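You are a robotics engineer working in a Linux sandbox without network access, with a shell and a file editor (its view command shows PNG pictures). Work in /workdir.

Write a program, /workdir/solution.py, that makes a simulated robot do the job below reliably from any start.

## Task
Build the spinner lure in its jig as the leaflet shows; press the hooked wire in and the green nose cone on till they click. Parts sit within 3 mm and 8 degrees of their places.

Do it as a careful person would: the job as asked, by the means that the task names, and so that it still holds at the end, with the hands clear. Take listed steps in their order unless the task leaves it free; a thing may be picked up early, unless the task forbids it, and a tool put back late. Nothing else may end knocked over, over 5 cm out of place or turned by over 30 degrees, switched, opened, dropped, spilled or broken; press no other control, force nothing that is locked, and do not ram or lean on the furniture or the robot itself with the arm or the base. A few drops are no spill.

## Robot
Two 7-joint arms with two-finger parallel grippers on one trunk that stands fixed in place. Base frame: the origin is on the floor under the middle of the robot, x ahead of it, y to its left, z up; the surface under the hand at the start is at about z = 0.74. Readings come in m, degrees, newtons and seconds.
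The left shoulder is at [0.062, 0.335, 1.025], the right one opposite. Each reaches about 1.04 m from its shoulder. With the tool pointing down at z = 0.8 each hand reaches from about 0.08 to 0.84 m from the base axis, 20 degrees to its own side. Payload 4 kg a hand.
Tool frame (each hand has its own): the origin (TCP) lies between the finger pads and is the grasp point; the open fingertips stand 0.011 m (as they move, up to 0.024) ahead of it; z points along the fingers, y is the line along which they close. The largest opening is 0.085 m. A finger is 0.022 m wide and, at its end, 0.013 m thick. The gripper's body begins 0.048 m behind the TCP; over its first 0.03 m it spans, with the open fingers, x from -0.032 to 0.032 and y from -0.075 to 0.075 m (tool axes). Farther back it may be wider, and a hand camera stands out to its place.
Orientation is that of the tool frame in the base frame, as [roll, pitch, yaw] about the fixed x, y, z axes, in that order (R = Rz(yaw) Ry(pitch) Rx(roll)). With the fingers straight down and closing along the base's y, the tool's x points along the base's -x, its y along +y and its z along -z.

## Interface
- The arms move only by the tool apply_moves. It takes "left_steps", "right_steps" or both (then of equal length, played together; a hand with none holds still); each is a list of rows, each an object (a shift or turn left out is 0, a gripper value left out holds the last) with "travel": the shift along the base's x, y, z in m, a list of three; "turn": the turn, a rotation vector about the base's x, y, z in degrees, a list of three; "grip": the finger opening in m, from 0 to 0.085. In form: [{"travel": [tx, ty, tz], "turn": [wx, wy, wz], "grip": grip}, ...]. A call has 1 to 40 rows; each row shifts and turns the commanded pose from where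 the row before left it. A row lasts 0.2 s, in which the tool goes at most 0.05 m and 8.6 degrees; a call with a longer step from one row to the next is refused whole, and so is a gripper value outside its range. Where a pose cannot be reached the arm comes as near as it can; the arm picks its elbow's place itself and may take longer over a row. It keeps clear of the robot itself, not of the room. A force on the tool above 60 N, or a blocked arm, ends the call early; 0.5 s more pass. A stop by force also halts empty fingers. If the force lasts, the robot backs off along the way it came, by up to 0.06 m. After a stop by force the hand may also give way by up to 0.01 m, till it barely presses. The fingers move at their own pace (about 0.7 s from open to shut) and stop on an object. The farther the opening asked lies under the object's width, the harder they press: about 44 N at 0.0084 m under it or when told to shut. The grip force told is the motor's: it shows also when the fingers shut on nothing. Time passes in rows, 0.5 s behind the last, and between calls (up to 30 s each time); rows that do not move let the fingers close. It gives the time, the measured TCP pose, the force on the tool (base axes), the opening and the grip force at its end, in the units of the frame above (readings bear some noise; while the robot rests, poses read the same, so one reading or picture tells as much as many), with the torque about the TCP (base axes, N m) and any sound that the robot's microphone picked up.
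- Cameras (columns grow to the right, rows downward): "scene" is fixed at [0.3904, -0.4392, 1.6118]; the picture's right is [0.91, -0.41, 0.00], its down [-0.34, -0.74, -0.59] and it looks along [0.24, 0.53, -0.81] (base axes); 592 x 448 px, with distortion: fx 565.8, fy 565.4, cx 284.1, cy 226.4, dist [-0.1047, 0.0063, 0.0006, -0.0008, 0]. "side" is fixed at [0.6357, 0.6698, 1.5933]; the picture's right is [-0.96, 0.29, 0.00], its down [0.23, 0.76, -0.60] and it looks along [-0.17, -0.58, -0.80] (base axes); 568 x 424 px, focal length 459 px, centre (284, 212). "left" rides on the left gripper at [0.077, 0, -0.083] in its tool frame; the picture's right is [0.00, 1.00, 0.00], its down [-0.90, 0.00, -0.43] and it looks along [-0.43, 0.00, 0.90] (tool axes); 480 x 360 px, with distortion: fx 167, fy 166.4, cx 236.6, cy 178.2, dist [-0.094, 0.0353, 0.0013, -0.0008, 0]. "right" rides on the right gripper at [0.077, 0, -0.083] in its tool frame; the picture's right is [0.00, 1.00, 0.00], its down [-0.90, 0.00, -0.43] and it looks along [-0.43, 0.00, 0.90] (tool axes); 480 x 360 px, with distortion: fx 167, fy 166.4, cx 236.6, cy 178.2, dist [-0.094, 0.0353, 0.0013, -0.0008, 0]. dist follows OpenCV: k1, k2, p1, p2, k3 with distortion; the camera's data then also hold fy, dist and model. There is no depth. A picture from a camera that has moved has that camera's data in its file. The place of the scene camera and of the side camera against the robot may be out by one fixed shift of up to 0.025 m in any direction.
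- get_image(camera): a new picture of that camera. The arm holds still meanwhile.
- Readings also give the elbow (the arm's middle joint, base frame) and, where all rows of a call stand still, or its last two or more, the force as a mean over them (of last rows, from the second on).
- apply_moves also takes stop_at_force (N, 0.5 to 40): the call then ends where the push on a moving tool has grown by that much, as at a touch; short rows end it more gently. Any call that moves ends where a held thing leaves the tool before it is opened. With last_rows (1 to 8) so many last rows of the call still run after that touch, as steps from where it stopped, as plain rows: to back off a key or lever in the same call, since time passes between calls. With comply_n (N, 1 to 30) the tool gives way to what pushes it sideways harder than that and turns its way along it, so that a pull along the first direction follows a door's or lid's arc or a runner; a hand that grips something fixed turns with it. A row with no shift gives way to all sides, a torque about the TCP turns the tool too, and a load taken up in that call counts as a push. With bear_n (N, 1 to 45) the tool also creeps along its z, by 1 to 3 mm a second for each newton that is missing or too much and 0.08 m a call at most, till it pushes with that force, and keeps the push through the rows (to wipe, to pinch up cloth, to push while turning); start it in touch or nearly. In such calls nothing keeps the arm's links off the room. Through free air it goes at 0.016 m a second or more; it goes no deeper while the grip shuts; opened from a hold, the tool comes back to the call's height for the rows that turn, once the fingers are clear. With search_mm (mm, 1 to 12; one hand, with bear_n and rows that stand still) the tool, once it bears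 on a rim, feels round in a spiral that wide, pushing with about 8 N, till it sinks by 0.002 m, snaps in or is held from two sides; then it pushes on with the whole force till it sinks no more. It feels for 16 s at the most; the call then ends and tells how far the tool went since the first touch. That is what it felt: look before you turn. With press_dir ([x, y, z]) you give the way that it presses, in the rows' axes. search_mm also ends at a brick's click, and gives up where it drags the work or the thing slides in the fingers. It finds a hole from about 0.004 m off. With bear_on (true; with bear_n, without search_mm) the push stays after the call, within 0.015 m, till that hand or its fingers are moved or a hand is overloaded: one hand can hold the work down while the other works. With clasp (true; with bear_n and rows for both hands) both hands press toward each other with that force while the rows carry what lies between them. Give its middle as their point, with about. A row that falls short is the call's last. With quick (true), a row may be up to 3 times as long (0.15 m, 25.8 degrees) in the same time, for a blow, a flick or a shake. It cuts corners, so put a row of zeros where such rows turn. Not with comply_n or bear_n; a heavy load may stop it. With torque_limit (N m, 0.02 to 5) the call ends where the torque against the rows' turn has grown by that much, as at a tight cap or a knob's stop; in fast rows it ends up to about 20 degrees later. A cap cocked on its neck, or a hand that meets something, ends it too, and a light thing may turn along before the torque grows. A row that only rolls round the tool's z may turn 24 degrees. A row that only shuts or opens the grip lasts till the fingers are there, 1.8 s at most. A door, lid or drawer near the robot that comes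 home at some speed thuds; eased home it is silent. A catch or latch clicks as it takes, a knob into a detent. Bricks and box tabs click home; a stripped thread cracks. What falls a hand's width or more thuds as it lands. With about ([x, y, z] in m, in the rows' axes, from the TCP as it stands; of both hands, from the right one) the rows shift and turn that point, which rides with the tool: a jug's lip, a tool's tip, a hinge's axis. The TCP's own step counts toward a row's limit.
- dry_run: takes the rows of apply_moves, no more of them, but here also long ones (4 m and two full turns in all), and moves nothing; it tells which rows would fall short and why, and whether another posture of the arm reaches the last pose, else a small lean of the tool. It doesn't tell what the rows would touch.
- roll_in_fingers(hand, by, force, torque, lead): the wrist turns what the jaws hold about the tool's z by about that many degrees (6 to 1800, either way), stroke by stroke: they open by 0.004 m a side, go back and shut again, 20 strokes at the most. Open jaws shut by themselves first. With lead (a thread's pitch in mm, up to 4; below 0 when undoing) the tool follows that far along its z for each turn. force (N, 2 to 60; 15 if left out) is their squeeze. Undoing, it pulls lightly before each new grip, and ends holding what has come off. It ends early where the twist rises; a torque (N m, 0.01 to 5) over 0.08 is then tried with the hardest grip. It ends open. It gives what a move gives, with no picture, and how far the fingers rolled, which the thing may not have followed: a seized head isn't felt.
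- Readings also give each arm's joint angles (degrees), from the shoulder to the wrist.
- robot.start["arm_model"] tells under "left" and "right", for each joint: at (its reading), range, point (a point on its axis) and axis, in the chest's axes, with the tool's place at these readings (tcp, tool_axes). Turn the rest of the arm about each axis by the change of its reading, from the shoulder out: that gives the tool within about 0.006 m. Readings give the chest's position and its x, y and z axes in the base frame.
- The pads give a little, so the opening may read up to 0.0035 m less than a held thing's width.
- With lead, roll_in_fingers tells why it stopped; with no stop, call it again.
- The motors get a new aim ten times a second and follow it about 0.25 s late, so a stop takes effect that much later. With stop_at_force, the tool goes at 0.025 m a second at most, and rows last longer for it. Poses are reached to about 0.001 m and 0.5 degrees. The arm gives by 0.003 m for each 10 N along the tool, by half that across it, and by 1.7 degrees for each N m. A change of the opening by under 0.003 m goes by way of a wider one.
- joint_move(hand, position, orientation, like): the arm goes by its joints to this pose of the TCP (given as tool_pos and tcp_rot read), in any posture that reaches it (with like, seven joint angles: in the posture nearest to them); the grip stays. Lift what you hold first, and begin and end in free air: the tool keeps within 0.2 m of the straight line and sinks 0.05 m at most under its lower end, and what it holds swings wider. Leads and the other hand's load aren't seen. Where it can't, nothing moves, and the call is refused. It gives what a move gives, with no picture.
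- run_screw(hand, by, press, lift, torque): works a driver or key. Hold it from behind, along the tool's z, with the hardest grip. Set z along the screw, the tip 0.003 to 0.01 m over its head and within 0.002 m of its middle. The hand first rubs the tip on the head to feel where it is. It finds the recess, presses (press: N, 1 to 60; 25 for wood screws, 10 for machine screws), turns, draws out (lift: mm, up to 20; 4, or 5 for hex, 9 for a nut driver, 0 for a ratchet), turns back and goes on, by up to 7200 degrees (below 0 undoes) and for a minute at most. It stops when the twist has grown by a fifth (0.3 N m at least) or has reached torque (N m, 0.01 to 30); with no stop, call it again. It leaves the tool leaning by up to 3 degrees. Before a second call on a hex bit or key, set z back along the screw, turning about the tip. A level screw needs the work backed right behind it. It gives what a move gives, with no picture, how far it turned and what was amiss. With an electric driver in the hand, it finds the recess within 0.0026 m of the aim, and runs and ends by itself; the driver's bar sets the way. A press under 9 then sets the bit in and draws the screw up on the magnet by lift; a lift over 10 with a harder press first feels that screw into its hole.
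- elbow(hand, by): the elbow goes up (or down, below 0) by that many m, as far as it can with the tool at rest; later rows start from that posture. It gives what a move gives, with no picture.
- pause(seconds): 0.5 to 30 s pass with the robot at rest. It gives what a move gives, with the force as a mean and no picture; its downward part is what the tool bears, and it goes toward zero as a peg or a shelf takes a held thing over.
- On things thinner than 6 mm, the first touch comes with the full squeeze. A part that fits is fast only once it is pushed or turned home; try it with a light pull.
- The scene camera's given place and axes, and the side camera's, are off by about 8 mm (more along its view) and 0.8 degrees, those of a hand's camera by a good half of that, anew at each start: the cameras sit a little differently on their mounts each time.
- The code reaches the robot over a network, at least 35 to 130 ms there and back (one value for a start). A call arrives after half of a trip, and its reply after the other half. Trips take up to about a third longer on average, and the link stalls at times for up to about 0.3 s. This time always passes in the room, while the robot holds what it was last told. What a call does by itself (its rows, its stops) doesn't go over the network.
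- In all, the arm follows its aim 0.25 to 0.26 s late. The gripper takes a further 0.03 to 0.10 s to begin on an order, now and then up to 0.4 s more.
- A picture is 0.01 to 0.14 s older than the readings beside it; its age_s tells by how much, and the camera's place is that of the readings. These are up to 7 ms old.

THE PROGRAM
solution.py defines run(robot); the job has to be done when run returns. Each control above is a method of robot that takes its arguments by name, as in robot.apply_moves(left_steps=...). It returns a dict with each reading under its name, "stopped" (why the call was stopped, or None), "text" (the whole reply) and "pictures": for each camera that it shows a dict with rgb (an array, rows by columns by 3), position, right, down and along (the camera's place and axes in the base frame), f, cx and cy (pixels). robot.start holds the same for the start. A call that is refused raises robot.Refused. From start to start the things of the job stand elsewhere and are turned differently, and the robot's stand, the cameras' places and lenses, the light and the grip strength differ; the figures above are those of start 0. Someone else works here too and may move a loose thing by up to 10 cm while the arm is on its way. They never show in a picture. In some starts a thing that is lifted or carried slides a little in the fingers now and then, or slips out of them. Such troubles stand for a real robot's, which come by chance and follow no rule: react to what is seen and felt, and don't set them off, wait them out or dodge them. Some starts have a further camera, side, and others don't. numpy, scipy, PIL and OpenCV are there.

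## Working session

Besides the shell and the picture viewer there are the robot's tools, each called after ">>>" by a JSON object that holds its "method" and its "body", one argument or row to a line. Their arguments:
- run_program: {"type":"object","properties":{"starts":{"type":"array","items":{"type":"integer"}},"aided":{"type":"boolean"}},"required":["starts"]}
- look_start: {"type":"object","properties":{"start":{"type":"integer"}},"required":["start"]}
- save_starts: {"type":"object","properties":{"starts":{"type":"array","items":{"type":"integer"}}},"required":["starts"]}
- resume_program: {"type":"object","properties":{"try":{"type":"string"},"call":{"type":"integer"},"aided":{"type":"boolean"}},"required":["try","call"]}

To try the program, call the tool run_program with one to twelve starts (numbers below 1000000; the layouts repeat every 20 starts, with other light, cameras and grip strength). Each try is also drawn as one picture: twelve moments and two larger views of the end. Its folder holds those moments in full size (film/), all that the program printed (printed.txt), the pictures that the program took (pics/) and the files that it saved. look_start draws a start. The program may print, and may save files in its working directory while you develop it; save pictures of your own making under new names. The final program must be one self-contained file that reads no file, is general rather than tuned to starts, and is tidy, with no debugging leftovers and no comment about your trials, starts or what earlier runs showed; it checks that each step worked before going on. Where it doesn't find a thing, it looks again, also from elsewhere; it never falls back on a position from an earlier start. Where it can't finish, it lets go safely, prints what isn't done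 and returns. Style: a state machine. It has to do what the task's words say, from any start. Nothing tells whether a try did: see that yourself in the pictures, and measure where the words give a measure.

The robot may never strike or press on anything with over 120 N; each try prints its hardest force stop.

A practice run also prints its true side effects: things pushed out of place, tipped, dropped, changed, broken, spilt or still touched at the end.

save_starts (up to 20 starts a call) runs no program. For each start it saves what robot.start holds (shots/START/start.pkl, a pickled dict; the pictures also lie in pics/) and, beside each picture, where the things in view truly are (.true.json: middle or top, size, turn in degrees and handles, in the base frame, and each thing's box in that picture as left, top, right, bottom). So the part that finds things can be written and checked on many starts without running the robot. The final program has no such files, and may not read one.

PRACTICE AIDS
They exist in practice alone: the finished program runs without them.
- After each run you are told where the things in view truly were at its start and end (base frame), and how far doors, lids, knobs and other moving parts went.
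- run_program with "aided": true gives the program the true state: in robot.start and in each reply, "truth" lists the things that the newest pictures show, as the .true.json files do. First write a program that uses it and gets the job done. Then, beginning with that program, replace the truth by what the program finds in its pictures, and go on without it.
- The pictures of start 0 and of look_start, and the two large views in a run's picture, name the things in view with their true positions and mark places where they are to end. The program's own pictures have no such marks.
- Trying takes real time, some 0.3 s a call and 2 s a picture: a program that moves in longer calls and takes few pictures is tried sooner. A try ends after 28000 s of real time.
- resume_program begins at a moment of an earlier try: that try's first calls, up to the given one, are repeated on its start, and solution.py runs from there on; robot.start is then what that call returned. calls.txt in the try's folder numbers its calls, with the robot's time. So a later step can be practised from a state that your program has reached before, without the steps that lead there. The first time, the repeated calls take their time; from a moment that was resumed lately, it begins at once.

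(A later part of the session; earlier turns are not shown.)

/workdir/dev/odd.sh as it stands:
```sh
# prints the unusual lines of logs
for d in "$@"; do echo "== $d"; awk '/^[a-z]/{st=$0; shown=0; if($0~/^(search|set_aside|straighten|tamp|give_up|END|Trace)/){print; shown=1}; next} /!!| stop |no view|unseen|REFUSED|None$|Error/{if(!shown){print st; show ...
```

```bash
cd /workdir/dev && cat l_things.py xjob.py off.py
```

```text
# ------------------------------------------------------------ the lure's things
# Each can be found in pictures, fitted near a guess (lying or held), and grasped.


class Wire:
    name, balls = "hooked wire", WIRE_BALLS

    def find(self, views, ground):
        pose, score = find_wire(views, ground)
        return pose if score > 0.22 else None

    def inspect(self, arm, guess, ground):
        """Close pictures of the thing where it lies."""
        points = guess.out([[0.005, 0, 0.02], [0, 0, WIRE_TIP], [BEND, 0, WIRE_FOOT], [2 * BEND, 0, 0]])
        crosswise = [heading_of(guess.z) + side + off for off in (0, -25, 25, -45, 45) for side in (90, -90)]
        return (arm.look_at(points, (0.17, 0.2), crosswise, (-38, -26), (15, 28))
                + arm.look_at(points, (0.16, 0.2), ALL_ROUND, (5, 15)))

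    def fit(self, views, guess, ground):
        pose, score = fit_wire(views, guess, 0.003, (2, 2, 8))
        return pose if score > 0.28 else None

    def fit_held(self, views, guess, tool=None):
        """The pose near a close guess. The pads of a tool that holds the wire keep it in their plane."""
        if tool is None:
            pose, score = fit_wire(views, guess, 0.003, (2, 2, 4))
        else:
            pads, endwise = np.abs(tool.y @ guess.R), abs(tool.z @ guess.z) > 0.7
            pose, score = fit_wire(views, guess, 0.003 - 0.0022 * pads, (*(0.6 + 4 * pads[:2]), 15 if endwise else 0.1),
                                   endwise, guess.into(tool.out(0.012 * UP))[2])
        return pose if score > 0.1 else None

    def gripped(self, held, gap):
        """The pose in the tool frame that the fingers bring the thing to as they shut to a gap."""
        return Pose(held.p * [1, 0, 1], swing(held.z, held.z * [1, 0, 1]) @ held.R)

    def unrest(self, axes):
        """The cost of laying the thing down with these axes."""
        return np.arcsin(np.abs(axes[2])) @ [2, 0, 7]

    def grasps(self, room, pose, others):
        """Grasps from above on the collar or the shaft."""
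        hook = balls_at(pose, WIRE_BALLS[WIRE_BALLS[:, 0] > 0.004] - [0, 0, 0, 0.002])
        return [grasp for along in (0.005, 0, 0.022, -0.022, 0.03, 0.04, 0.05, 0.06) for way in (1, -1)
                for grasp in pinch(room, np.vstack([others, hook]), pose.out([0, 0, along]), frame(-UP, way * pose.z),
                                   2 * (COLLAR_RADIUS if abs(along) < 0.015 else WIRE_RADIUS), 0.008, 25 * abs(along))]

    carrying_grasps = grasps


class Part:
    """A part that is threaded on: rings (height, radius) of its shape and its grip height in mm, and its colour."""

    reversible, keyed, bored_through = False, False, True

    def __init__(self, name, rings, grip, tint=None, hues=None):
        self.name, self.tint, self.hues = name, tint, hues
        heights, self.radii = np.array(rings).T * MM
        self.half = heights[-1] / 2
        self.levels, self.grip = heights - self.half, grip * MM - self.half
        self.width = 2 * self.radii.max()
        self.reach = np.hypot(self.levels, self.radii).max()
        self.balls = np.array([[*level(a)[:2] * (r - 0.004), np.clip(z, 0.003 - self.half, self.half - 0.003), 0.004]
                               for z in np.linspace(-self.half, self.half, 5) for a in range(0, 360, 36)
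                               for r in [np.interp(z * 0.85, self.levels, self.radii)]])

    def tinted(self, rgb):
        """Above 0 where the picture has this part's colour."""
        return rgb @ np.array(self.tint, np.float32)

    def coloured(self, rgb):
        smooth = blur(rgb, 0.6)
        hue = (cv2.cvtColor(smooth, cv2.COLOR_RGB2HSV)[..., 0] + 60) % 360 - 60
        return (self.tinted(smooth) > 1.5) & (hue > self.hues[0]) & (hue < self.hues[1])

    def patches(self, rgb):
        mask = cv2.morphologyEx(self.coloured(rgb).astype(np.uint8), cv2.MORPH_CLOSE, np.ones((3, 3)))
        return ndimage.label(ndimage.binary_fill_holes(mask))[0]

    def extent(self, slopes):
        """How far the part reaches along directions whose parts along its bore are given."""
        slopes = np.asarray(slopes)[..., None]
        return (self.levels * slopes + self.radii * np.sqrt(np.clip(1 - slopes ** 2, 0, 1))).max(-1)

    def find(self, views, ground):
        rivals = [part for part in PARTS if part.tint == self.tint == YELLOWISH and part is not self]
        return next((pose for pose, share in find_round(views, self, ground)
                     if share > 0.5 and all(fit_round(views, rival, pose, 0.01)[1] < share for rival in rivals)), None)

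    def inspect(self, arm, guess, ground):
        views = arm.look_at(guess.p, (0.14, 0.16, 0.19), ALL_ROUND, (-40, -28), (12, 25))
        views += arm.look_at(guess.p, (0.14, 0.16, 0.19), ALL_ROUND, (0, 12), (32, 20, 5))
        pose = self.fit(views, guess, ground)
        if pose is not None and angle(pose.z, UP) > 12:
            ways = (0, 180) if abs(pose.z[2]) < 0.4 else (180 * (pose.z[2] < 0),)
            headings = [heading_of(pose.z) + way + off for off in (0, -30, 30, -60, 60) for way in ways]
            views += arm.look_at(pose.p, (0.14, 0.17), headings, (-42, -28), (12, 25))
        return views

    def fit(self, views, guess, ground):
        pose, share = fit_round(views, self, guess, 0.004)
        return self.resting(pose, ground) if share > 0.65 else None

    def resting(self, pose, ground):
        """The pose, set right onto the table or the board where it about stands on one."""
        foot = pose.p[2] - self.half
        error = foot - ground.under(foot)
        return pose.moved(-error * UP) if abs(error) < 0.003 and abs(pose.z[2]) > 0.999 else pose

    def fit_held(self, views, guess, tool=None):
        slack = np.array([0.003, 0.003, 0.001 * len(views)])
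        pose, share = fit_round(views, self, guess, slack, 12 / len(views) ** 2)
        return pose if share > 0.5 else None

    def gripped(self, held, gap):
        flip = turn(EX, 180 * (self.reversible and held.z[2] > 0))
        return Pose(held.p - held.out([0, 0, self.grip]) * EY, held.R @ flip)

    def unrest(self, axes):
        lean = angle(axes[:, 2] * (np.sign(axes[2, 2]) if self.reversible else 1), UP)
        return 6 * min(lean / np.degrees(np.arctan2(self.radii[0], self.half)), 1.6) ** 2

    def holds(self, pose):
        """Headings in the part's frame from which the fingers may come, with the width and a cost for each."""
        return [(heading_of(pose.R[2]) + heading, self.width, 0) for heading in range(0, 360, 15)]

    def grasps(self, room, pose, others, tilts=((38, 0), (50, 1), (62, 2))):
        """Grasps from which the part can be threaded: the fingers lean against its bore and end above its foot."""
        grasps = []
        for end in [pose, pose @ Pose([0, 0, 0], turn(EX, 180))][:1 + self.reversible]:
            for (heading, width, cost), (tilt, more) in itertools.product(self.holds(end), tilts):
                axes = end.R @ leaning(heading, tilt)
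                if axes[2, 2] < -0.4 and abs(axes[2, 1]) < 0.4:
                    deepest = min((self.grip + self.half - 0.0012) / bearing(0, tilt).sum(), 0.008)
                    grasps += pinch(room, others, end.out([0, 0, self.grip]), axes, width, deepest,
                                    cost + more + 6 * abs(axes[2, 1]), corner=True)
        return grasps

    def rough_grasps(self, room, pose, others):
        """Grasps that do to carry the part to a better place."""
        return [grasp for heading in range(0, 360, 15) for tilt in (0, 25)
                for slope in [level(heading + 90) @ pose.z]
                for grasp in pinch(room, others, pose.p, leaning(heading, tilt),
                                   self.extent(slope) + self.extent(-slope), 0.008, 8 * abs(slope), corner=tilt > 0)]

    def carrying_grasps(self, room, pose, others):
        """Grasps from which the part can be stood up, and rough ones."""
        tilts = [(tilt, 0) for tilt in (0, 20, 45, 62, 70, 76, 82, 90, 110)]
        return self.grasps(room, pose, others, tilts) + self.rough_grasps(room, pose, others)


class Bead(Part):
    reversible = True

    def __init__(self, name, diameter, height, tint, hues):
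        rings = [(z + height / 2, np.sqrt(diameter ** 2 / 4 - z * z)) for z in np.linspace(-height / 2, height / 2, 11)]
        super().__init__(name, rings, height / 2, tint, hues)


class Cone(Part):
    keyed, bored_through = True, False

    def fit(self, views, guess, ground):
        pose = super().fit(views, guess, ground)
        return pose and fit_eye(views, pose, self.half)

    def fit_held(self, views, guess, tool=None):
        pose = super().fit_held(views, guess)
        return pose and fit_eye(views, pose, self.half)


class Propeller(Part):
    reversible, keyed = True, True

    def __init__(self):
        super().__init__("propeller", [(0, HUB_RADIUS / MM), (2 * HUB_HALF / MM, HUB_RADIUS / MM)], HUB_HALF / MM)
        self.balls = np.vstack([self.balls, np.column_stack([BLADE_POINTS, np.full(len(BLADE_POINTS), 0.001)])])

    def find(self, views, ground):
        pose, score = find_propeller(views, ground)
        return pose if score > 0.28 else None

    def fit(self, views, guess, ground):
        pose, score = max((fit_propeller(views, guess @ Pose([0, 0, 0], turn(EX, roll)))
                           for roll in (0, -25, 25, -55, 55, 90)), key=lambda result: result[1])
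        if angle(pose.z, UP) < 11:
            pose = Pose(pose.p, swing(pose.z, UP) @ pose.R)
        return self.resting(pose, ground) if score > 0.33 else None

    def fit_held(self, views, guess, tool=None):
        pose, score = fit_propeller(views, guess, np.array([0.002, 0.001, 0.0007]), 3, 3)
        bore = guess.z if min(angle(pose.z, guess.z), angle(pose.z, -guess.z)) < 11 else pose.z
        above = [view for view in views if angle(view.camera.p - pose.p, bore) < 35 and view.sees(pose.p[None], 0)[0]]
        blades = fit_propeller(above, pose, 0.0007, 2, 2)[0].x if 0 < len(above) < len(views) else pose.x
        return Pose(pose.p, frame(bore, blades)) if score > 0.2 else None

    def gripped(self, held, gap):
        if gap > HUB_RADIUS:
            return super().gripped(held, gap) if abs(held.p[0]) < 0.013 else held
        side = -np.sign(held.p @ held.x)
        middle, face = held.out([side * BLADE_MIDDLE, 0, 0]), held.R @ turn(EX, side * BLADE_PITCH) @ UP
        return Pose(middle * [1, 0, 1], swing(face, np.sign(face[1]) * EY)) @ Pose(held.p - middle, held.R)

    def holds(self, pose):
        return [(0, self.width, 0), (180, self.width, 0), (90, 2 * BLADE_TIP, 5), (270, 2 * BLADE_TIP, 5)]

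    def rough_grasps(self, room, pose, others):
        """Grasps across a blade, the steeper the better. The fingers may turn it till it lies flat between them."""
        grasps = []
        for side, way, out, lean in itertools.product((-1, 1), (0, 180), (0, 0.007), (0, -14, 14)):
            chord, axes = pose.R @ turn(EX, side * BLADE_PITCH) @ EY, leaning(heading_of(pose.x) + way, 0) @ turn(EX, lean)
            point, flat = pose.out([side * (BLADE_MIDDLE + out), 0, 0]) + 0.002 * chord[2] * chord, abs(chord @ axes[:, 1])
            grasps += pinch(room, others, point, axes, 0.001 + (0.016 - 0.004 * abs(chord[2])) * flat, 0.0045,
                            2 * flat + 80 * out + abs(lean) / 14)
        for grasp in grasps:
            grasp.narrowest = 0.0008
        return grasps


REDDISH, YELLOWISH, GREENISH = (0.8, -1.25, 0), (0.2, 0.27, -1), (-0.85, 1, -0.4)
WIRE = Wire()
CONE = Cone("nose cone", [(0, 7.2), (11, 7.3), (15, 6.3), (18, 4.9), (21, 3.0)], 7, GREENISH, (80, 170))
PARTS = [
    Part("orange skirt", [(0, 13.2), (3, 13.2), (10, 11.8), (18, 9.6), (26, 7.2)], 7, REDDISH, (12, 31)),
    Part("brass body", [(0, 7.6), (4, 8.9), (9, 9.4), (15, 9.1), (22, 7.9), (28, 6.0)], 11, YELLOWISH, (29, 65)),
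    Bead("red bead", 18, 15, REDDISH, (-25, 12)),
    Propeller(),
    Bead("yellow bead", 16, 13, YELLOWISH, (33, 65)),
    CONE,
]


TRUTHNAME={WIRE:'hooked wire',**dict(zip(PARTS,NAMES))}
THINGS=[WIRE,*PARTS]
def terr(spy,thing,P):
    T=spy.truth; n=TRUTHNAME[thing]
    if P is None: return 'None'
    if n not in T: return str(np.round(P.p*1000))+' tilt %.0f'%angle(P.z,UP)
    if thing is WIRE: return wire_error(P,T[n])
    if n=='lure propeller': return prop_error(P,T)
    e=part_error(P,T,n)
    if n=='nose cone': e+=' yaw %.0f'%((heading_of(P.x)-T[n]['yaw']+90)%180-90)
    return e
def pk(o):
    if isinstance(o,Pose): return ('Pose',o.p,o.R)
    if any(o is t for t in THINGS): return ('Thing',[o is t for t in THINGS].index(True))
    if isinstance(o,dict): return ('dict',[(pk(k),pk(v)) for k,v in o.items()])
    if isinstance(o,(list,tuple)): return ('list',[pk(v) for v in o])
    if isinstance(o,set): return ('set',[pk(v) for v in o])
    if isinstance(o,Ground): return ('Ground',dict(o.__dict__))
    return ('raw',o)
def unpk(o):
    k=o[0]
    if k=='Pose': return Pose(o[1],o[2])
    if k=='Thing': return THINGS[o[1]]
    if k=='dict': return {unpk(a):unpk(b) for a,b in o[1]}
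    if k=='list': return [unpk(v) for v in o[1]]
    if k=='set': return {unpk(v) for v in o[1]}
    if k=='Ground': g=Ground.__new__(Ground); g.__dict__.update(o[1]); return g
    return o[1]
SKIP=('find_workplace','room','arms','left','right','views')
def snapshot(b,name,spy):
    S={'state':name,'b':pk({k:v for k,v in b.__dict__.items() if k not in SKIP}),'room':pk([b.room.boxes,b.room.screens]),
       'arms':[pk({k:getattr(a,k) for k in('thing','held','width','lens','aim','dropped')}) for a in b.arms],'truth':spy.truth,
       'read':{a:v for a,v in spy.last.items() if a not in('pictures','arm_model','text','truth')},'n':spy.n}
    pickle.dump(S,open('s%04d.pkl'%spy.calls,'wb'))
STATES=['find_workplace','calibrate_hands','locate','search','pick','set_aside','hand_over','insert','thread','slide_down','press_cone','tamp_cone','straighten','check','next_thing','recover','give_up','finish','fetch_jig','review']
def instrument(spy):
    T=spy.truth
    def wrap(cls,name,after=None,before=None):
        if not hasattr(cls,name): return
        f=getattr(cls,name)
        def g(self,*a,**k):
            if before: before(self,*a,**k)
            r=f(self,*a,**k)
            if after: after(self,r,*a,**k)
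            return r
        g.__name__=name; setattr(cls,name,g)
    def wrapstate(name):
        if not hasattr(Builder,name): return
        f=getattr(Builder,name)
        def g(self):
            spy.tag=name+':'+(self.thing.name if self.todo else ''); snapshot(self,name,spy)
            log('%s c%d p%d t%.0f cpu%.0f'%(spy.tag,spy.calls,spy.n,spy.last['time'],_time.process_time()))
            try: return f(self)
            except Trouble as e: log('  !!',e); raise
        g.__name__=name; setattr(Builder,name,g)
    for s in STATES: wrapstate(s)
    def fw(b,r):
        if 'lure jig' in T: log('  board',flat_error(b.board,truth_board(T)),'jig',flat_error(b.jig,truth_jig(T)),'leaflets',[np.round(p.p,2) for p,_ in b.room.screens.values()])
    wrap(Builder,'find_workplace',fw)
    def ch(b,r):
        if 'lure jig' in T: log('  board',flat_error(b.board,truth_board(T)),'holder',np.round(truth_board(T).into(b.room.boxes['holder'][0].p),3),[len(v) for v in b.views.values()])
    wrap(Builder,'calibrate_hands',ch)
    wrap(Builder,'note_places',lambda b,r,views,things:log('  places(%d)'%len(views),' | '.join(t.name[:4]+' '+terr(spy,t,b.places.get(t)) for t in things)))
    wrap(Builder,'locate',lambda b,r:log('  at',terr(spy,b.thing,b.places.get(b.thing)),r.__name__))
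    def tk(b,g):
        P=b.places[b.thing]; log('  grasp cost %.1f open %.0f/%.0f head %.0f tilt %.0f'%(g.cost,g.opening*1000,g.width*1000,heading_of(g.pose.x),angle(g.pose.z,-UP)),np.round(g.pose.into(P.p)*1000,1))
    wrap(Builder,'grip',None,tk)
    wrap(Builder,'refit_load',lambda b,r,arm,views:log('  load(%d)'%len(views),terr(spy,arm.thing,r),'moved',np.round((arm.held.p-spy.held.p)*1000,1),np.round(turn_between(spy.held.R,arm.held.R)),'gap %.1f'%(arm.gap*1000)),lambda b,arm,views:setattr(spy,'held',arm.held))
    wrap(Builder,'refit_jig',lambda b,r,views:'lure jig' in T and log('  jig(%d)'%len(views),flat_error(b.jig,truth_jig(T))))
    wrap(Builder,'refit_wire',lambda b,r,views:log('  shaft',len(views),terr(spy,WIRE,b.wire)))
    def ln(a,r,pose,step=.03,**k):
        if r or a.reply.get('heard'): log('   ',a.side[0],'stop' if r else '',a.reply.get('heard') or '','short %.1f'%(1000*norm(pose.p-a.pose.p)),'F',a.force,'load',None if a.thing is None else np.round(a.load.p*1000,1),(a.reply['stopped'] or '')[8:90] if 'force on the tool changed' not in (a.reply['stopped'] or '') else '')
    wrap(Arm,'line',ln)
    wrap(Arm,'look_at',lambda a,r,*x,**k:r or log('    no view',a.side,np.round(np.atleast_2d(x[0])[0],3),np.round(list(x[2])[:3])))
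    wrap(Arm,'feel_down',lambda a,r:log('    felt',np.round(a.load.p*1000,1),a.force,a.robot.felt))
    wrap(Builder,'lay_down',lambda b,r,arm:log('  laid',terr(spy,spy.laid,b.places[spy.laid]),'lean %.0f'%angle(b.places[spy.laid].z,UP)),lambda b,arm:setattr(spy,'laid',arm.thing))
    wrap(Arm,'grip',lambda a,r,o:o==0 and log('  gap %.1f'%(a.gap*1000),a.force))
    for c in (Wire,Part,Propeller): wrap(c,'fit_held',lambda t,r,*x:r is None and log('    unseen',t.name))
    wrap(Builder,'press',lambda b,r,arm,most:log('  pressed',r,np.round(arm.load.p*1000,1),arm.reply[arm.side+'_grasp_force']))
    wrap(Builder,'seated',lambda b,r,part,views:log('  seated',terr(spy,part,r),r and np.round((b.wire@seat_of(part)).into(r.p)*1000,1)))
    def nt(b):
        n=TRUTHNAME[b.thing]
        if n in T: log('  TRUE',T[n]['centre'],T[n]['yaw'],T[n]['tilt'],'jig',T['lure jig']['centre'][:2],T['lure jig']['yaw'])
    wrap(Builder,'next_thing',None,nt)
RESUME=None
def run(robot):
    import traceback
    if RESUME:
        d='/workdir/runs/%s/'%RESUME[0]; S=pickle.load(open(d+'s%04d.pkl'%RESUME[1],'rb')); s=pickle.load(open(d+'start.pkl','rb'))
        r=robot.pause(seconds=.5); st=dict(s); st.update(r); st['truth']=list(S['truth'].values()); robot.start=st
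    pickle.dump({k:v for k,v in robot.start.items() if k!='truth'},open('start.pkl','wb'))
    spy=Spy(robot); instrument(spy); b=Builder(spy)
    if RESUME:
        spy.calls=RESUME[1]+1; b.__dict__.update(unpk(S['b'])); b.room.boxes,b.room.screens=unpk(S['room'])
        for a,A in zip(b.arms,S['arms']):
            a.__dict__.update(unpk(A)); g=a.gap; a.gap=WIDEST; a.open_view=View(s['pictures'][a.side],a); a.gap=g
        b.find_workplace=getattr(b,RESUME[2] if len(RESUME)>2 else S['state'])
    try: b.run()
    except Exception: log(traceback.format_exc()); raise
    log('END t%.0f calls %d pics %d'%(spy.last['time'],spy.calls,spy.n),{k:(v[0],round(v[1])) for k,v in spy.wall.items()})
import pickle,glob,os,sys,time; sys.path.insert(0,"/workdir/dev")
from mont import mont
import mont as M
for f in sorted(glob.glob('/workdir/dev/[a-w]_*.py'))+['/workdir/dev/xdev.py']: exec(compile(open(f).read(),f,'exec'))
class FakeArm:
    def __init__(s,side): s.side=side; s.lens=LENS; s.other=s; s.oth=None; s.room=Room(.74)
    def shape(s): return s.oth
def read_pose(r,o): return Pose(r[o+'_tool_pos'],Rotation.from_euler('xyz',r[o+'_tcp_rot'],degrees=True).as_matrix())
def views(d,idx=None,arms=None):
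    d=glob.glob('/workdir/runs/'+d+'*')[0]
    arms=arms or {s:FakeArm(s) for s in ('left','right')}; out=[]
    fs=sorted(glob.glob(d+'/p[0-9]*.pkl'))
    for i,f in enumerate(fs):
        if idx is not None and i not in idx: continue
        p=pickle.load(open(f,'rb')); a=arms.get(p['cam'])
        if a is not None:
            r=p['read']; a.pose=Pose(r[a.side+'_tool_pos'],Rotation.from_euler('xyz',r[a.side+'_tcp_rot'],degrees=True).as_matrix()); a.gap=r[a.side+'_finger_gap']
            o='left' if a.side=='right' else 'right'; hb=hand_balls(r[o+'_finger_gap']); mi,ha=finger_boxes(r[o+'_finger_gap']); a.oth=(balls_at(read_pose(r,o),hb[4:]),[(read_pose(r,o)@Pose(m),ha+.0012) for m in mi])
        v=View(p,a); v.tag=p['tag']; v.truth=p['truth']; v.cam=p['cam']; v.read=p['read']; v.i=i; v.age=p.get('age_s'); out.append(v)
    return out
def crop(v,P,half,out=300,gain=None,pts=(),img=None):
    "half in metres round P"
    uv=v.project(np.array(P,float)); hp=half*v.focal[0]/max(v.camera.into(np.array(P,float))[2],0.02)
    s=out/(2*hp); A=np.array([[s,0,out/2-s*uv[0]],[0,s,out/2-s*uv[1]]])
    im=cv2.warpAffine(v.rgb if img is None else img,A,(out,out),flags=cv2.INTER_CUBIC)
    if gain is None: gain=150/max(np.percentile(v.rgb.max(-1),70),30)
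    im=np.ascontiguousarray(np.clip(im*gain,0,255).astype(np.uint8))
    if im.ndim==2: im=np.dstack([im]*3).copy()
    for k,Q in enumerate(pts):
        Q=np.atleast_2d(Q); q=v.project(Q) if Q.shape[1]==3 else Q
        for a in q*s+A[:,2]:
            if np.all(np.abs(a)<1e4): cv2.circle(im,(int(a[0]*16),int(a[1]*16)),12,[(255,0,255),(0,255,255),(0,255,0),(255,255,0)][k%4],-1,cv2.LINE_AA,4)
    return im
def data(d):
    "views of a run, with lenses calibrated on the board (cached)"
    V=views(d); p=glob.glob('/workdir/runs/'+d+'*')[0]+'/lens.pkl'
    if os.path.exists(p): C=pickle.load(open(p,'rb'))
    else:
        C={}; t=V[-1].truth['lure parts board']
        for s in ('left','right'):
            W=[v for v in V if v.cam==s and v.tag in('start','rcal','survey')]
            top,mad=calibrate(W[0].arm,W,Pose([*t['centre'][:2],.749],turn(UP,t['yaw']+90)))
            C[s]=(W[0].arm.lens.p,W[0].arm.lens.R); print(d,s,'mad %.3f'%mad)
        pickle.dump(C,open(p,'wb'))
    for v in V:
        if v.arm:
            v.arm.lens=Pose(*C[v.cam])
            if 'lure leaflet' in V[-1].truth and not v.arm.room.screens: leaflet_box(v.arm.room,'leaflet',truth_leaflet(V[-1].truth))
    return V
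RUNS=[os.path.basename(d) for d in sorted(glob.glob('/workdir/runs/007*'))]
import json
def shot(n):
    s=pickle.load(open('/workdir/shots/%d/start.pkl'%n,'rb')); T={}
    for f in glob.glob('/workdir/shots/%d/pics/*.true.json'%n):
        for t in json.load(open(f))['things']: T[t['name']]=t
    class Rb: start=s
    room=Room(.74); L,R=Arm(Rb,'left',room),Arm(Rb,'right',room); L.other,R.other=R,L
    L.view,R.view=View(s['pictures']['left'],L),View(s['pictures']['right'],R)
    return s,T,room,L,R
exec(open('/workdir/dev/xjob.py').read())
def job(d):
    "views of a Builder run with its lenses and room"
    V=views(d); dd=glob.glob('/workdir/runs/'+d+'*')[0]; S=pickle.load(open(sorted(glob.glob(dd+'/s0*.pkl'))[-1],'rb'))
    for v in V:
        v.arm.lens=unpk(S['arms'][v.cam=='right'])['lens']; v.arm.room.boxes,v.arm.room.screens=unpk(S['room'])
    return V
def snap(d,c): return pickle.load(open(glob.glob('/workdir/runs/'+d+'*')[0]+'/s%04d.pkl'%c,'rb'))
class FakeRobot:
    class Refused(Exception): pass
    def __init__(s,start): s.start=start; s.r=dict(start); s.r['stopped']=None; s.moves=[]
    def joint_move(s,hand,position,like,orientation):
        print('   jm',hand,np.round(position,3),np.round(like)); s.r=dict(s.r); s.r[hand+'_tool_pos']=position; s.r[hand+'_tcp_rot']=orientation; s.r[hand+'_joint angles']=like; return s.r
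    def apply_moves(s,**k): print('   rows',k); return s.r
    def get_image(s,camera): return s.start
def builder(d,c,read=None):
    "a Builder at snapshot c of a run, with the arms at the readings given"
    dd=glob.glob('/workdir/runs/'+d+'*')[0]; s=pickle.load(open(dd+'/start.pkl','rb')); S=snap(d,c)
    if read is None and 'read' in S: read=S['read']
    b=Builder(FakeRobot({**s,**(read or {})})); b.__dict__.update(unpk(S['b'])); b.room.boxes,b.room.screens=unpk(S['room'])
    for a,A in zip(b.arms,S['arms']):
        a.__dict__.update(unpk(A)); g=a.gap; a.gap=WIDEST; a.open_view=View(s['pictures'][a.side],a); a.gap=g
    return b,S['truth']
```

```bash
cd /workdir/dev && cat e_wire.py xdev.py t_time.txt
```

```text
# ------------------------------------------------------------ the hooked wire
# Its frame has the origin in the collar, z toward the tip and x toward the hook's point.

WIRE_RADIUS, COLLAR_RADIUS, COLLAR_HALF = 0.0015, 0.006, 0.007
WIRE_TIP, WIRE_FOOT, BEND = 0.1145, -0.0605, 0.013


def wire_sketch():
    """Points along the wire's middle with their tangents, the shaft's first."""
    knee = WIRE_FOOT + WIRE_RADIUS + BEND
    shaft = np.r_[np.arange(knee + 0.004, -0.01, 0.004), np.arange(0.012, WIRE_TIP - 0.001, 0.004)]
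    leg = np.arange(knee + 0.004, -0.013, 0.004)
    bend = np.radians(np.arange(0, 181, 15))
    points = np.vstack([np.outer(shaft, UP), np.outer(leg, UP) + 2 * BEND * EX,
                        np.column_stack([BEND - BEND * np.cos(bend), 0 * bend, knee - BEND * np.sin(bend)])])
    tangents = np.vstack([np.tile(UP, (len(shaft) + len(leg), 1)),
                          np.column_stack([np.sin(bend), 0 * bend, -np.cos(bend)])])
    return points, tangents, len(shaft)


WIRE_POINTS, WIRE_TANGENTS, SHAFT_POINTS = wire_sketch()
WIRE_BALLS = np.vstack([np.column_stack([WIRE_POINTS, np.full(len(WIRE_POINTS), 0.002)]),
                        [[0, 0, z, COLLAR_RADIUS + 0.001] for z in (-0.004, 0.004)],
                        [[0, 0, WIRE_TIP - 0.001, 0.002], [2 * BEND, 0, -0.012, 0.002]]])


def shifted(image, dx, dy):
    return cv2.warpAffine(image, np.array([[1, 0, dx], [0, 1, dy]], float), image.shape[1::-1],
                          borderMode=cv2.BORDER_REPLICATE)


def stands_out(core, one_side, other_side):
    """How much a thing differs, in the same way, from what lies on both sides of it."""
    return np.sqrt(np.clip(np.sum((core - one_side) * (core - other_side), -1), 0, None)) / (core.mean(-1) + 25)


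def line_field(rgb):
    """For each pixel, how plainly a thin line runs there, as a vector at twice the angle of its normal."""
    smooth, field = blur(rgb, 0.6), 0
    for direction in range(0, 180, 30):
        dx, dy, _ = level(direction)
        lines = np.maximum(*(stands_out(smooth, shifted(smooth, width * dx, width * dy),
                                        shifted(smooth, -width * dx, -width * dy)) for width in (2.0, 3.4)))
        field = field + lines[..., None] * level(2 * direction)[:2].astype(np.float32)
    field = blur(field, 0.6)
    field *= (norm(field) / (norm(field) ** 2 + 0.1 ** 2))[..., None]
    return 0.5 * field + 0.8 * blur(field, 1.8)


def doubled(tangents):
    x, y = tangents[..., 0], tangents[..., 1]
    return np.stack([y * y - x * x, -2 * x * y], -1) / np.maximum(x * x + y * y, 1e-18)[..., None]


def along_field(view, maker, points, tangents, places, axes):
    """How well a map of directions agrees with each point of a model's lines, at many poses."""
    pixels = view.project(placed(points, places, axes))
    steps = view.project(placed(points + 1e-4 * tangents, places, axes)) - pixels
    return np.sum(sample(view.map(maker), pixels) * doubled(steps), -1)


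def overall(sections):
    """A mean of some sections' scores that is high only where all of them are."""
    return np.exp(np.log(np.maximum(sections, -0.1) + 0.15).mean(1)) - 0.15


def distinctness(score, pose, slide):
    """How much better a thing fits at a pose than slid to either side. A mere straight edge fits all along."""
    scores = score(pose.out(np.outer([0, -1, -0.5, 0.5, 1], slide)), np.tile(pose.R, (5, 1, 1)))
    return scores[0] - scores[1:].mean()


def darkness(rgb):
    """Where the picture is a dark grey, against what lies round about."""
    bright = blur(rgb.max(-1), 0.8)
    ground = blur(cv2.morphologyEx(bright, cv2.MORPH_CLOSE, np.ones((21, 21))), 2)
    return np.clip((0.85 - (bright + 5) / (ground + 5)) / 0.35, 0, 1)


def wire_score(views, pose, hook=True):
    """A measure, for poses near the given one, of how well the pictures show the wire there, or its shaft alone."""
    count = len(WIRE_POINTS) if hook else SHAFT_POINTS
    points, tangents = WIRE_POINTS[:count:2], WIRE_TANGENTS[:count:2]
    collar = np.outer([-0.004, 0, 0.004], UP)
    kinds = np.r_[np.digitize(points[:, 2], [0, 0.06]) + 3 * (points[:, 0] > 0.001) + (points[:, 0] > 0.025), 5, 5, 5]
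    sections = kinds[:, None] == np.unique(kinds)
    seen = [view.sees(pose.out(np.vstack([points, collar]))) * min(view.scale(pose.p) / 800, 1.5) for view in views]
    weights = np.sum(seen, 0) @ sections + 2

    def score(places, axes):
        total = np.zeros((len(places), len(weights)))
        for view, weight in zip(views, seen):
            if weight.any():
                total += np.hstack([along_field(view, line_field, points, tangents, places, axes),
                                    sample(view.map(darkness), view.project(placed(collar, places, axes)))]) * weight @ sections
        return overall((total + 0.3) / weights)

    return score


def match_wire(view, pose, reach):
    sideways = unit(np.cross(UP, pose.into(view.camera.p)))
    points = np.vstack([WIRE_POINTS, np.zeros((2, 3))])
    tangents = np.vstack([WIRE_TANGENTS, UP, sideways])
    radii = np.r_[np.full(len(WIRE_POINTS), WIRE_RADIUS), COLLAR_RADIUS, COLLAR_HALF]
    weights = np.r_[np.ones(len(WIRE_POINTS)), 3, 6]
    keep = view.sees(pose.out(points), 4)
    spots, tangents = pose.out(points[keep]), tangents[keep] @ pose.R.T
    pixels, normals = outline_normals(view, spots, tangents, tangents)
    half = (radii[keep] * view.scale(spots))[:, None, None]
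    steps = np.arange(-reach - 0.5, reach + 0.51, 0.5)
    way = normals[:, None]

    def band(offset):
        middle = pixels[:, None] + (steps[:, None] + offset) * way
        return np.mean([sample(view.rgb, middle + k * way[..., ::-1] * [0.8, -0.8]) for k in (-1, 1)], 0)

    inner = np.maximum(0.4 * half, half - 1.1)
    core, sides = (band(-inner) + band(inner)) / 2, (band(-half - 1.1), band(half + 1.1))
    darker = 2 * core.max(-1) < (sides[0] + sides[1]).max(-1)
    offsets, strength = peaks(steps, stands_out(core, *sides) * np.where(darker | (radii[keep] == WIRE_RADIUS)[:, None], 1, 0.4))
    return points[keep], pixels + offsets[:, None] * normals, normals, weights[keep] * np.clip(strength / 0.1 - 0.7, 0, 1)


def fit_wire(views, pose, shift, turns, hook=True, pivot=0.0):
    """The wire's pose near a guess, and how well the pictures bear it out. It turns about a pivot on its shaft."""
    spread = np.r_[shift * np.ones(3), np.radians(turns)]
    score, guess, collar = wire_score(views, pose, hook), pose @ Pose(pivot * UP), Pose(-pivot * UP)

    def held_back(places, axes):
        steps = np.hstack([guess.into(places), Rotation.from_matrix(guess.R.T @ axes).as_rotvec()])
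        return score(places + axes @ collar.p, axes) - 0.008 * np.sum((steps / spread) ** 2, 1)

    def match(view, pose, reach):
        points, marks, normals, weights = match_wire(view, pose @ collar, reach)
        return collar.out(points), marks, normals, weights * (hook | (points[:, 0] < 0.001))

    found = fit(views, guess, match, (2.5, 1.5, 1.5), spread, climb(held_back, guess, spread)[1])[0] @ collar
    score = wire_score(views, found, hook)
    return found, distinctness(score, found, 0.04 * UP if hook else 0.02 * unit(EX + EY))


def find_wire(views, ground):
    """Look for the wire where it lies: a dark collar with a thin shaft and a hook on it."""
    grid = ground.grid(0.010)
    dark = mosaic(views, darkness, grid)
    blobs = blur(dark, 2) - blur(dark, 5)
    results = []
    for row, column in summits(blobs, 9, 8):
        collar = grid[row, column]
        tries = [(collar + rise * UP, frame(level(heading) + slope * UP, level(heading + side)))
                 for heading in range(0, 360, 3) for side in (90, -90)
                 for rise in (-0.004, 0.005) for slope in (-0.12, 0, 0.12)]
        places, axes = (np.array(a) for a in zip(*tries))
        near = [view for view in views if view.sees(collar[None])[0]]
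        scores = np.concatenate([wire_score(near, Pose(collar, axes[i]))(places[i:i + 60], axes[i:i + 60])
                                 for i in range(0, len(places), 60)])
        pose = Pose(places[scores.argmax()], axes[scores.argmax()])
        results.append((distinctness(wire_score(near, pose), pose, 0.04 * UP), pose))
    results.sort(key=lambda result: -result[0])
    return max((fit_wire(views, pose, 0.004, (3, 3, 12)) for _, pose in results[:3]), key=lambda result: result[1], default=(None, 0))


def shaft_offset(view, wire, lowest):
    """Where a picture shows the standing wire's bare shaft: a level direction, the offset along it, and a weight."""
    points = wire.out(np.outer(np.arange(max(lowest, WIRE_TIP - 0.04), WIRE_TIP - 0.0015, 0.001), UP))
    sideways = unit(np.cross(wire.z, view.camera.p - points[0]))
    points = points[view.sees(points, 4)]
    if len(points) < 3 or angle(view.camera.p - points[0], wire.z) < 20:
        return sideways, 0.0, 0.0
    steps = np.arange(-6, 6.01, 0.25) * MM
    beside = WIRE_RADIUS + 1.3 / view.scale(points[0])

    def band(offset):
        return sample(view.rgb, view.project(points[:, None] + (steps[:, None] + offset) * sideways))

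    sides = band(-beside), band(beside)
    plain = np.minimum(np.mean([stands_out(band(k * MM), *sides) for k in (-0.8, 0, 0.8)], 0), 0.3).mean(0)
    offsets, strength = peaks(steps, (ndimage.gaussian_filter1d(plain, 1.5) * np.exp(-(steps / 0.008) ** 2))[None])
    return sideways, offsets[0], float(np.clip(strength[0] / 0.04 - 0.5, 0, 1))


def fit_shaft(views, wire, lowest):
    """The standing wire, shifted to where the pictures show its shaft above a height in its frame."""
    ways, offsets, weights = (np.array(a) for a in zip(*(shaft_offset(view, wire, lowest) for view in views)))
    weighted = ways.T * weights
    return wire.moved(np.linalg.solve(weighted @ ways + 0.05 * np.eye(3), weighted @ offsets)), weights.sum()


import pickle, os, time as _time
np.set_printoptions(precision=4, suppress=True, linewidth=200)
class Spy:
    "records calls, pictures and truth"
    def __init__(s, robot, verbose=False):
        s._r = robot; s.start = robot.start; s.Refused = robot.Refused; s.truth = {}; s.n = 0; s.verbose = verbose; s.tag=''
        s._t(robot.start); s.last = robot.start; s.wall={}; s.calls=0
    def _t(s, o):
        for t in o.get('truth', []) or []: s.truth[t['name']] = t
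    def __getattr__(s, name):
        f = getattr(s._r, name)
        def g(**k):
            t0=_time.time()
            try: o = f(**k)
            except s.Refused as e: log('    REFUSED',name,k.get('hand'),str(e)[:100]); raise
            s.calls+=1; s._t(o); w=s.wall.setdefault(name,[0,0]); w[0]+=1; w[1]+=_time.time()-t0
            if 'left_tool_pos' in o: s.last = o
            if 'search_mm' in k: s.felt=(o['stopped'] or '')[:110],o.get('heard')
            if name == 'get_image':
                p = dict(o['pictures'][k['camera']]); p['cam'] = k['camera']; p['tag'] = s.tag
                p['read'] = {a: v for a, v in s.last.items() if a not in ('pictures', 'arm_model', 'text', 'truth')}
                p['truth'] = dict(s.truth)
                pickle.dump(p, open('p%03d.pkl' % s.n, 'wb')); s.n += 1
            return o
        return g
def setup(robot):
    spy = Spy(robot); room = Room(0.74)
    L, R = Arm(spy, 'left', room), Arm(spy, 'right', room); L.other, R.other = R, L
    return spy, room, L, R
def truth_room(spy, room):
    T = spy.truth
    if 'lure leaflet' in T:
        t = T['lure leaflet']; f = level(t['yaw'] + 90); b = np.array([*t['centre'][:2], 0.74]) - f * 0.0965
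        Rl = turn(UP, t['yaw'] + 90) @ turn(EY, 28)
        room.put('leaflet', Pose(b + Rl @ [0.1, 0, 0.15], Rl), [0.2, 0.44, 0.32])
    t = T['lure jig']; room.put('jig', Pose(t['centre'], turn(UP, t['yaw'])), t['size'])
    t = T['lure parts board']; b = Pose([*t['centre'][:2], 0.7445], turn(UP, t['yaw'])); room.put('board', b, [.32,.22,.009])
    room.put('holder', b @ Pose([-.105,.055,.02]), [.05,.025,.04])
def eye_pose(target, dist, heading, tilt, off=0):
    R = leaning(heading, tilt)
    d = R @ LENS.R @ np.array([0, -np.sin(np.radians(off)), np.cos(np.radians(off))])
    return Pose(np.array(target) - d * dist - R @ LENS.p, R)
def log(*a):
    with open('log.txt','a') as f: print(*a,file=f)
def best_view(a,target,dist,headings,tilts,off=5):
    C=[]
    for hd in headings:
        for t in tilts:
            P=eye_pose(target,dist,hd,t,off); q,c=a.posture(P,near=a.q,margin=0.012)
            if q is not None: C.append((c,hd,t,P,q))
    if not C: log('no view',target,headings,tilts); return None
    c,hd,t,P,q=min(C,key=lambda z:z[0]); a.go(P,q); log(a.side,a.robot.tag,hd,t,'%.1f'%c,np.round(q),a.reply['time']); return a.look()
def truth_wire(t):
    s=level(t['yaw']); d=level(t['yaw']-90)*np.sin(np.radians(t['tilt']))+UP*np.cos(np.radians(t['tilt']))
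    R=frame(d,s); return Pose(np.array(t['centre'])-R@[.011,0,.027],R)
def wire_error(W,t):
    return '%s dir %.1f tilt %.1f roll %.0f'%(np.round((W.out([.011,0,.027])-t['centre'])*1000,1),(heading_of(W.x)-t['yaw']+180)%360-180,angle(W.z,UP)-t['tilt'],np.degrees(np.arcsin(W.x[2])))
def truth_board(T):
    t=T['lure parts board']; return Pose([*t['centre'][:2],.749],turn(UP,t['yaw']+90))
NAMES=['lure skirt','brass lure body','red bead','lure propeller','yellow bead','nose cone']
def truth_balls(T,skip=()):
    B=[]
    for n in NAMES:
        if n in skip or n not in T: continue
        t=T[n]; c=np.array(t['centre'])
        if 'prop' in n: B+=[[*(c+level(t['yaw'])*u),.0075] for u in (-.021,-.01,0,.01,.021)]
        else: B+=[[*(c+UP*u),t['size'][0]/2] for u in np.array([-1,1])*max(0,t['size'][2]-t['size'][0])/2]
    return np.array(B)
def state(a,what):
    r=a.reply; log('%-14s t %.1f'%(what,r['time']),a.side[0],'p',np.round(a.pose.p*1000,1),'aim-p',np.round((a.aim.p-a.pose.p)*1000,1),'F',a.force,'T',r[a.side+'_wrist_torque'],'gap %.1f'%(a.gap*1000),r[a.side+'_grasp_force'],r['stopped'] or '',{k:v for k,v in r.items() if not k.startswith(('left','right','chest')) and k not in('text','time','stopped','truth','pictures')} or '')
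def prelude(robot):
    spy, room, L, R = setup(robot)
    spy.tag='start'; VL,VR=[L.look()],[R.look()]
    truth_room(spy, room); room.put('parts',Pose([.5,.1,.74]),[.7,.8,.07])
    B = np.array(spy.truth['lure parts board']['centre']); B[2]=0.745
    spy.tag='rcal'
    if L.pose.p[1]<B[1]+0.2: L.go(Pose([0.38,B[1]+0.25,1.08],L.pose.R))
    VR+=[best_view(R,B+[0,-.13,0],.24,[150,120],[15,5],10),best_view(R,B+[0,-.10,0],.22,[90,75],[50,45],10),best_view(R,B+[0,-.15,0],.22,[30,45,60],[25,15],10)]
    R.go(Pose([0.36,B[1]-0.62,0.98],leaning(70,20)))
    truth_room(spy, room)
    spy.tag='survey'
    for dy in (0.13,0.0,-0.15): VL.append(best_view(L,B+[0,dy,0],.26,[-90,-80,-100],[25,20],18))
    VL+=[best_view(L,B+[0,-.08,0],.26,[-20,-30],[45,35,25,15],10),best_view(L,B+[0,.08,0],.24,[30,10,-10],[10,0,20],15)]
    VL,VR=[v for v in VL if v],[v for v in VR if v]
    calibrate(R,VR,truth_board(spy.truth)); top,_=calibrate(L,VL,truth_board(spy.truth))
    return spy,room,L,R,VL,Ground(top,.74)
def resumed(robot,run):
    s=pickle.load(open('/workdir/runs/007_start22/start.pkl','rb')) if not os.path.exists('/workdir/runs/%s/start.pkl'%run) else pickle.load(open('/workdir/runs/%s/start.pkl'%run,'rb'))
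    log([k for k in robot.start])
    r=robot.pause(seconds=.5); st=dict(s); st.update(r); st['truth']=s['truth']+list(r.get('truth') or []); robot.start=st
    spy,room,L,R=setup(robot); C=pickle.load(open('/workdir/runs/%s/lens.pkl'%run,'rb')); pickle.dump(C,open('lens.pkl','wb'))
    L.lens,R.lens=Pose(*C['left']),Pose(*C['right']); L.look(); R.look()
    truth_room(spy, room); room.put('parts',Pose([.5,.1,.74]),[.7,.8,.07])
    return spy,room,L,R
BYNAME=dict(zip(NAMES,PARTS))
def truth_part(T,n):
    t=T[n]; c=np.array(t['centre'])
    if n=='nose cone' and t['tilt']<10: c=c-.003*UP
    return c
def part_error(P,T,n):
    return '%s tilt %.0f/%d'%(np.round((P.p-truth_part(T,n))*1000,1),angle(P.z,UP),T[n]['tilt'])
def truth_jig(T):
    t=T['lure jig']; return Pose([*t['centre'][:2],.792],turn(UP,t['yaw']+90))
def truth_leaflet(T):
    t=T['lure leaflet']; return Pose(np.array([*t['centre'][:2],.74])-level(t['yaw']+90)*.0965,turn(UP,t['yaw']+90))
def flat_error(P,Q):
    return 'None' if P is None else '%s %.1f'%(np.round(Q.into(P.p)*1000,1),(heading_of(P.x)-heading_of(Q.x)+90)%180-90)
def leaflet_box(room,name,P):
    room.screen(name,P@Pose(LEAFLET_LEAN@(LEAFLET_SIZE*[.5,0,.5]),LEAFLET_LEAN),LEAFLET_SIZE+.012)
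def prop_error(P,T):
    t=T['lure propeller']; return '%s yaw %.0f tilt %.0f/%d'%(np.round((P.p-t['centre'])*1000,1),(heading_of(P.x)-t['yaw']+90)%180-90,angle(P.z,UP),t['tilt'])
def timeline(run,names=None):
    last={}
    for f in sorted(glob.glob(glob.glob('/workdir/runs/'+run+'*')[0]+'/p[0-9]*.pkl')):
        p=pickle.load(open(f,'rb')); out=[]
        for n,t in p['truth'].items():
            if n not in NAMES+['hooked wire','lure jig','lure parts board','lure leaflet']: continue
            c=np.array(t['centre'])
            if n in last and norm(c-last[n])>.004 and not (n[-4:] in p['tag'] or TRUTHNAME.get(next((x for x in THINGS if x.name==p['tag'].split(':')[1]),None))==n): out.append('%s %s->%s'%(n,last[n],c))
            last[n]=c
        if out: print(run,f[-8:-4],p['tag'],'t%.0f'%p['read']['time'],out)
```

```bash
cd /workdir/runs && ls | tail -20; W=160 sh ../dev/odd.sh 021_start51; ls 021_start51 | head -20
```

```text
017_start21
017_start22
017_start23
017_start24
017_start26
018_start22
019_start22
020_start20
020_start44
020_start45
020_start47
020_start48
020_start49
021_start51
021_start52
021_start54
021_start55
021_start58
021_start65
021_start68
== 021_start51
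insert:hooked wire c67 p18 t147
    REFUSED joint_move left it found no way there; nothing moved
slide_down:orange skirt c144 p27 t296
    l stop  short 23.3 F [0.5 0.2 0.1] load [ 409.7 -201.4  861.5] 
thread:red bead c213 p40 t410
  !! the left arm was stopped: stopped (left hand): the held thing left the tool; the commanded pose is now the measured one
search:red bead c222 p42 t428
pick:red bead c240 p48 t459
    l stop  short 5.3 F [0.3 0.  0.6] load None 
    l stop  short 5.3 F [-0.4  0.6  1.1] load None 
  !! the fingers met something over the red bead
pick:red bead c266 p52 t505
    l stop  short 5.6 F [-0.1  0.5  1.2] load None 
    l stop  short 5.6 F [ 0.3 -0.9  1. ] load None 
  !! the fingers met something over the red bead
pick:red bead c297 p56 t565
    l stop  short 6.1 F [ 0.3  0.2 -0.1] load None 
    l stop  short 6.1 F [-0.1 -0.3  0.8] load None 
  !! the fingers met something over the red bead
pick:red bead c326 p60 t623
    l stop  short 3.4 F [-0.5  0.6  1.3] load None 
  !! the fingers met something over the red bead
thread:red bead c373 p65 t718
  !! the left arm was stopped: stopped (left hand): the held thing left the tool; the commanded pose is now the measured one
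search:red bead c385 p67 t744
locate:red bead c393 p70 t760
    no view left [ 0.662 -0.038  0.748] [-28. -58.   2.]
set_aside:red bead c399 p72 t779
  !! the fingers have no way to the red bead
locate:red bead c402 p72 t790
    no view left [ 0.662 -0.038  0.748] [-27. -57.   3.]
set_aside:red bead c408 p74 t804
  !! the fingers have no way to the red bead
locate:red bead c411 p74 t813
    no view left [ 0.662 -0.038  0.748] [-26. -56.   4.]
set_aside:red bead c417 p76 t826
  !! the fingers have no way to the red bead
locate:red bead c420 p76 t836
    no view left [ 0.662 -0.038  0.748] [-26. -56.   4.]
set_aside:red bead c426 p78 t849
  !! the fingers have no way to the red bead
locate:red bead c429 p78 t858
    no view left [ 0.662 -0.038  0.748] [-29. -59.   1.]
set_aside:red bead c435 p80 t872
  !! the fingers have no way to the red bead
give_up:red bead c435 p80 t872
calls.txt
film
film.png
log.txt
p000.pkl
p001.pkl
p002.pkl
p003.pkl
p004.pkl
p005.pkl
p006.pkl
p007.pkl
p008.pkl
p009.pkl
p010.pkl
p011.pkl
p012.pkl
p013.pkl
p014.pkl
p015.pkl
```

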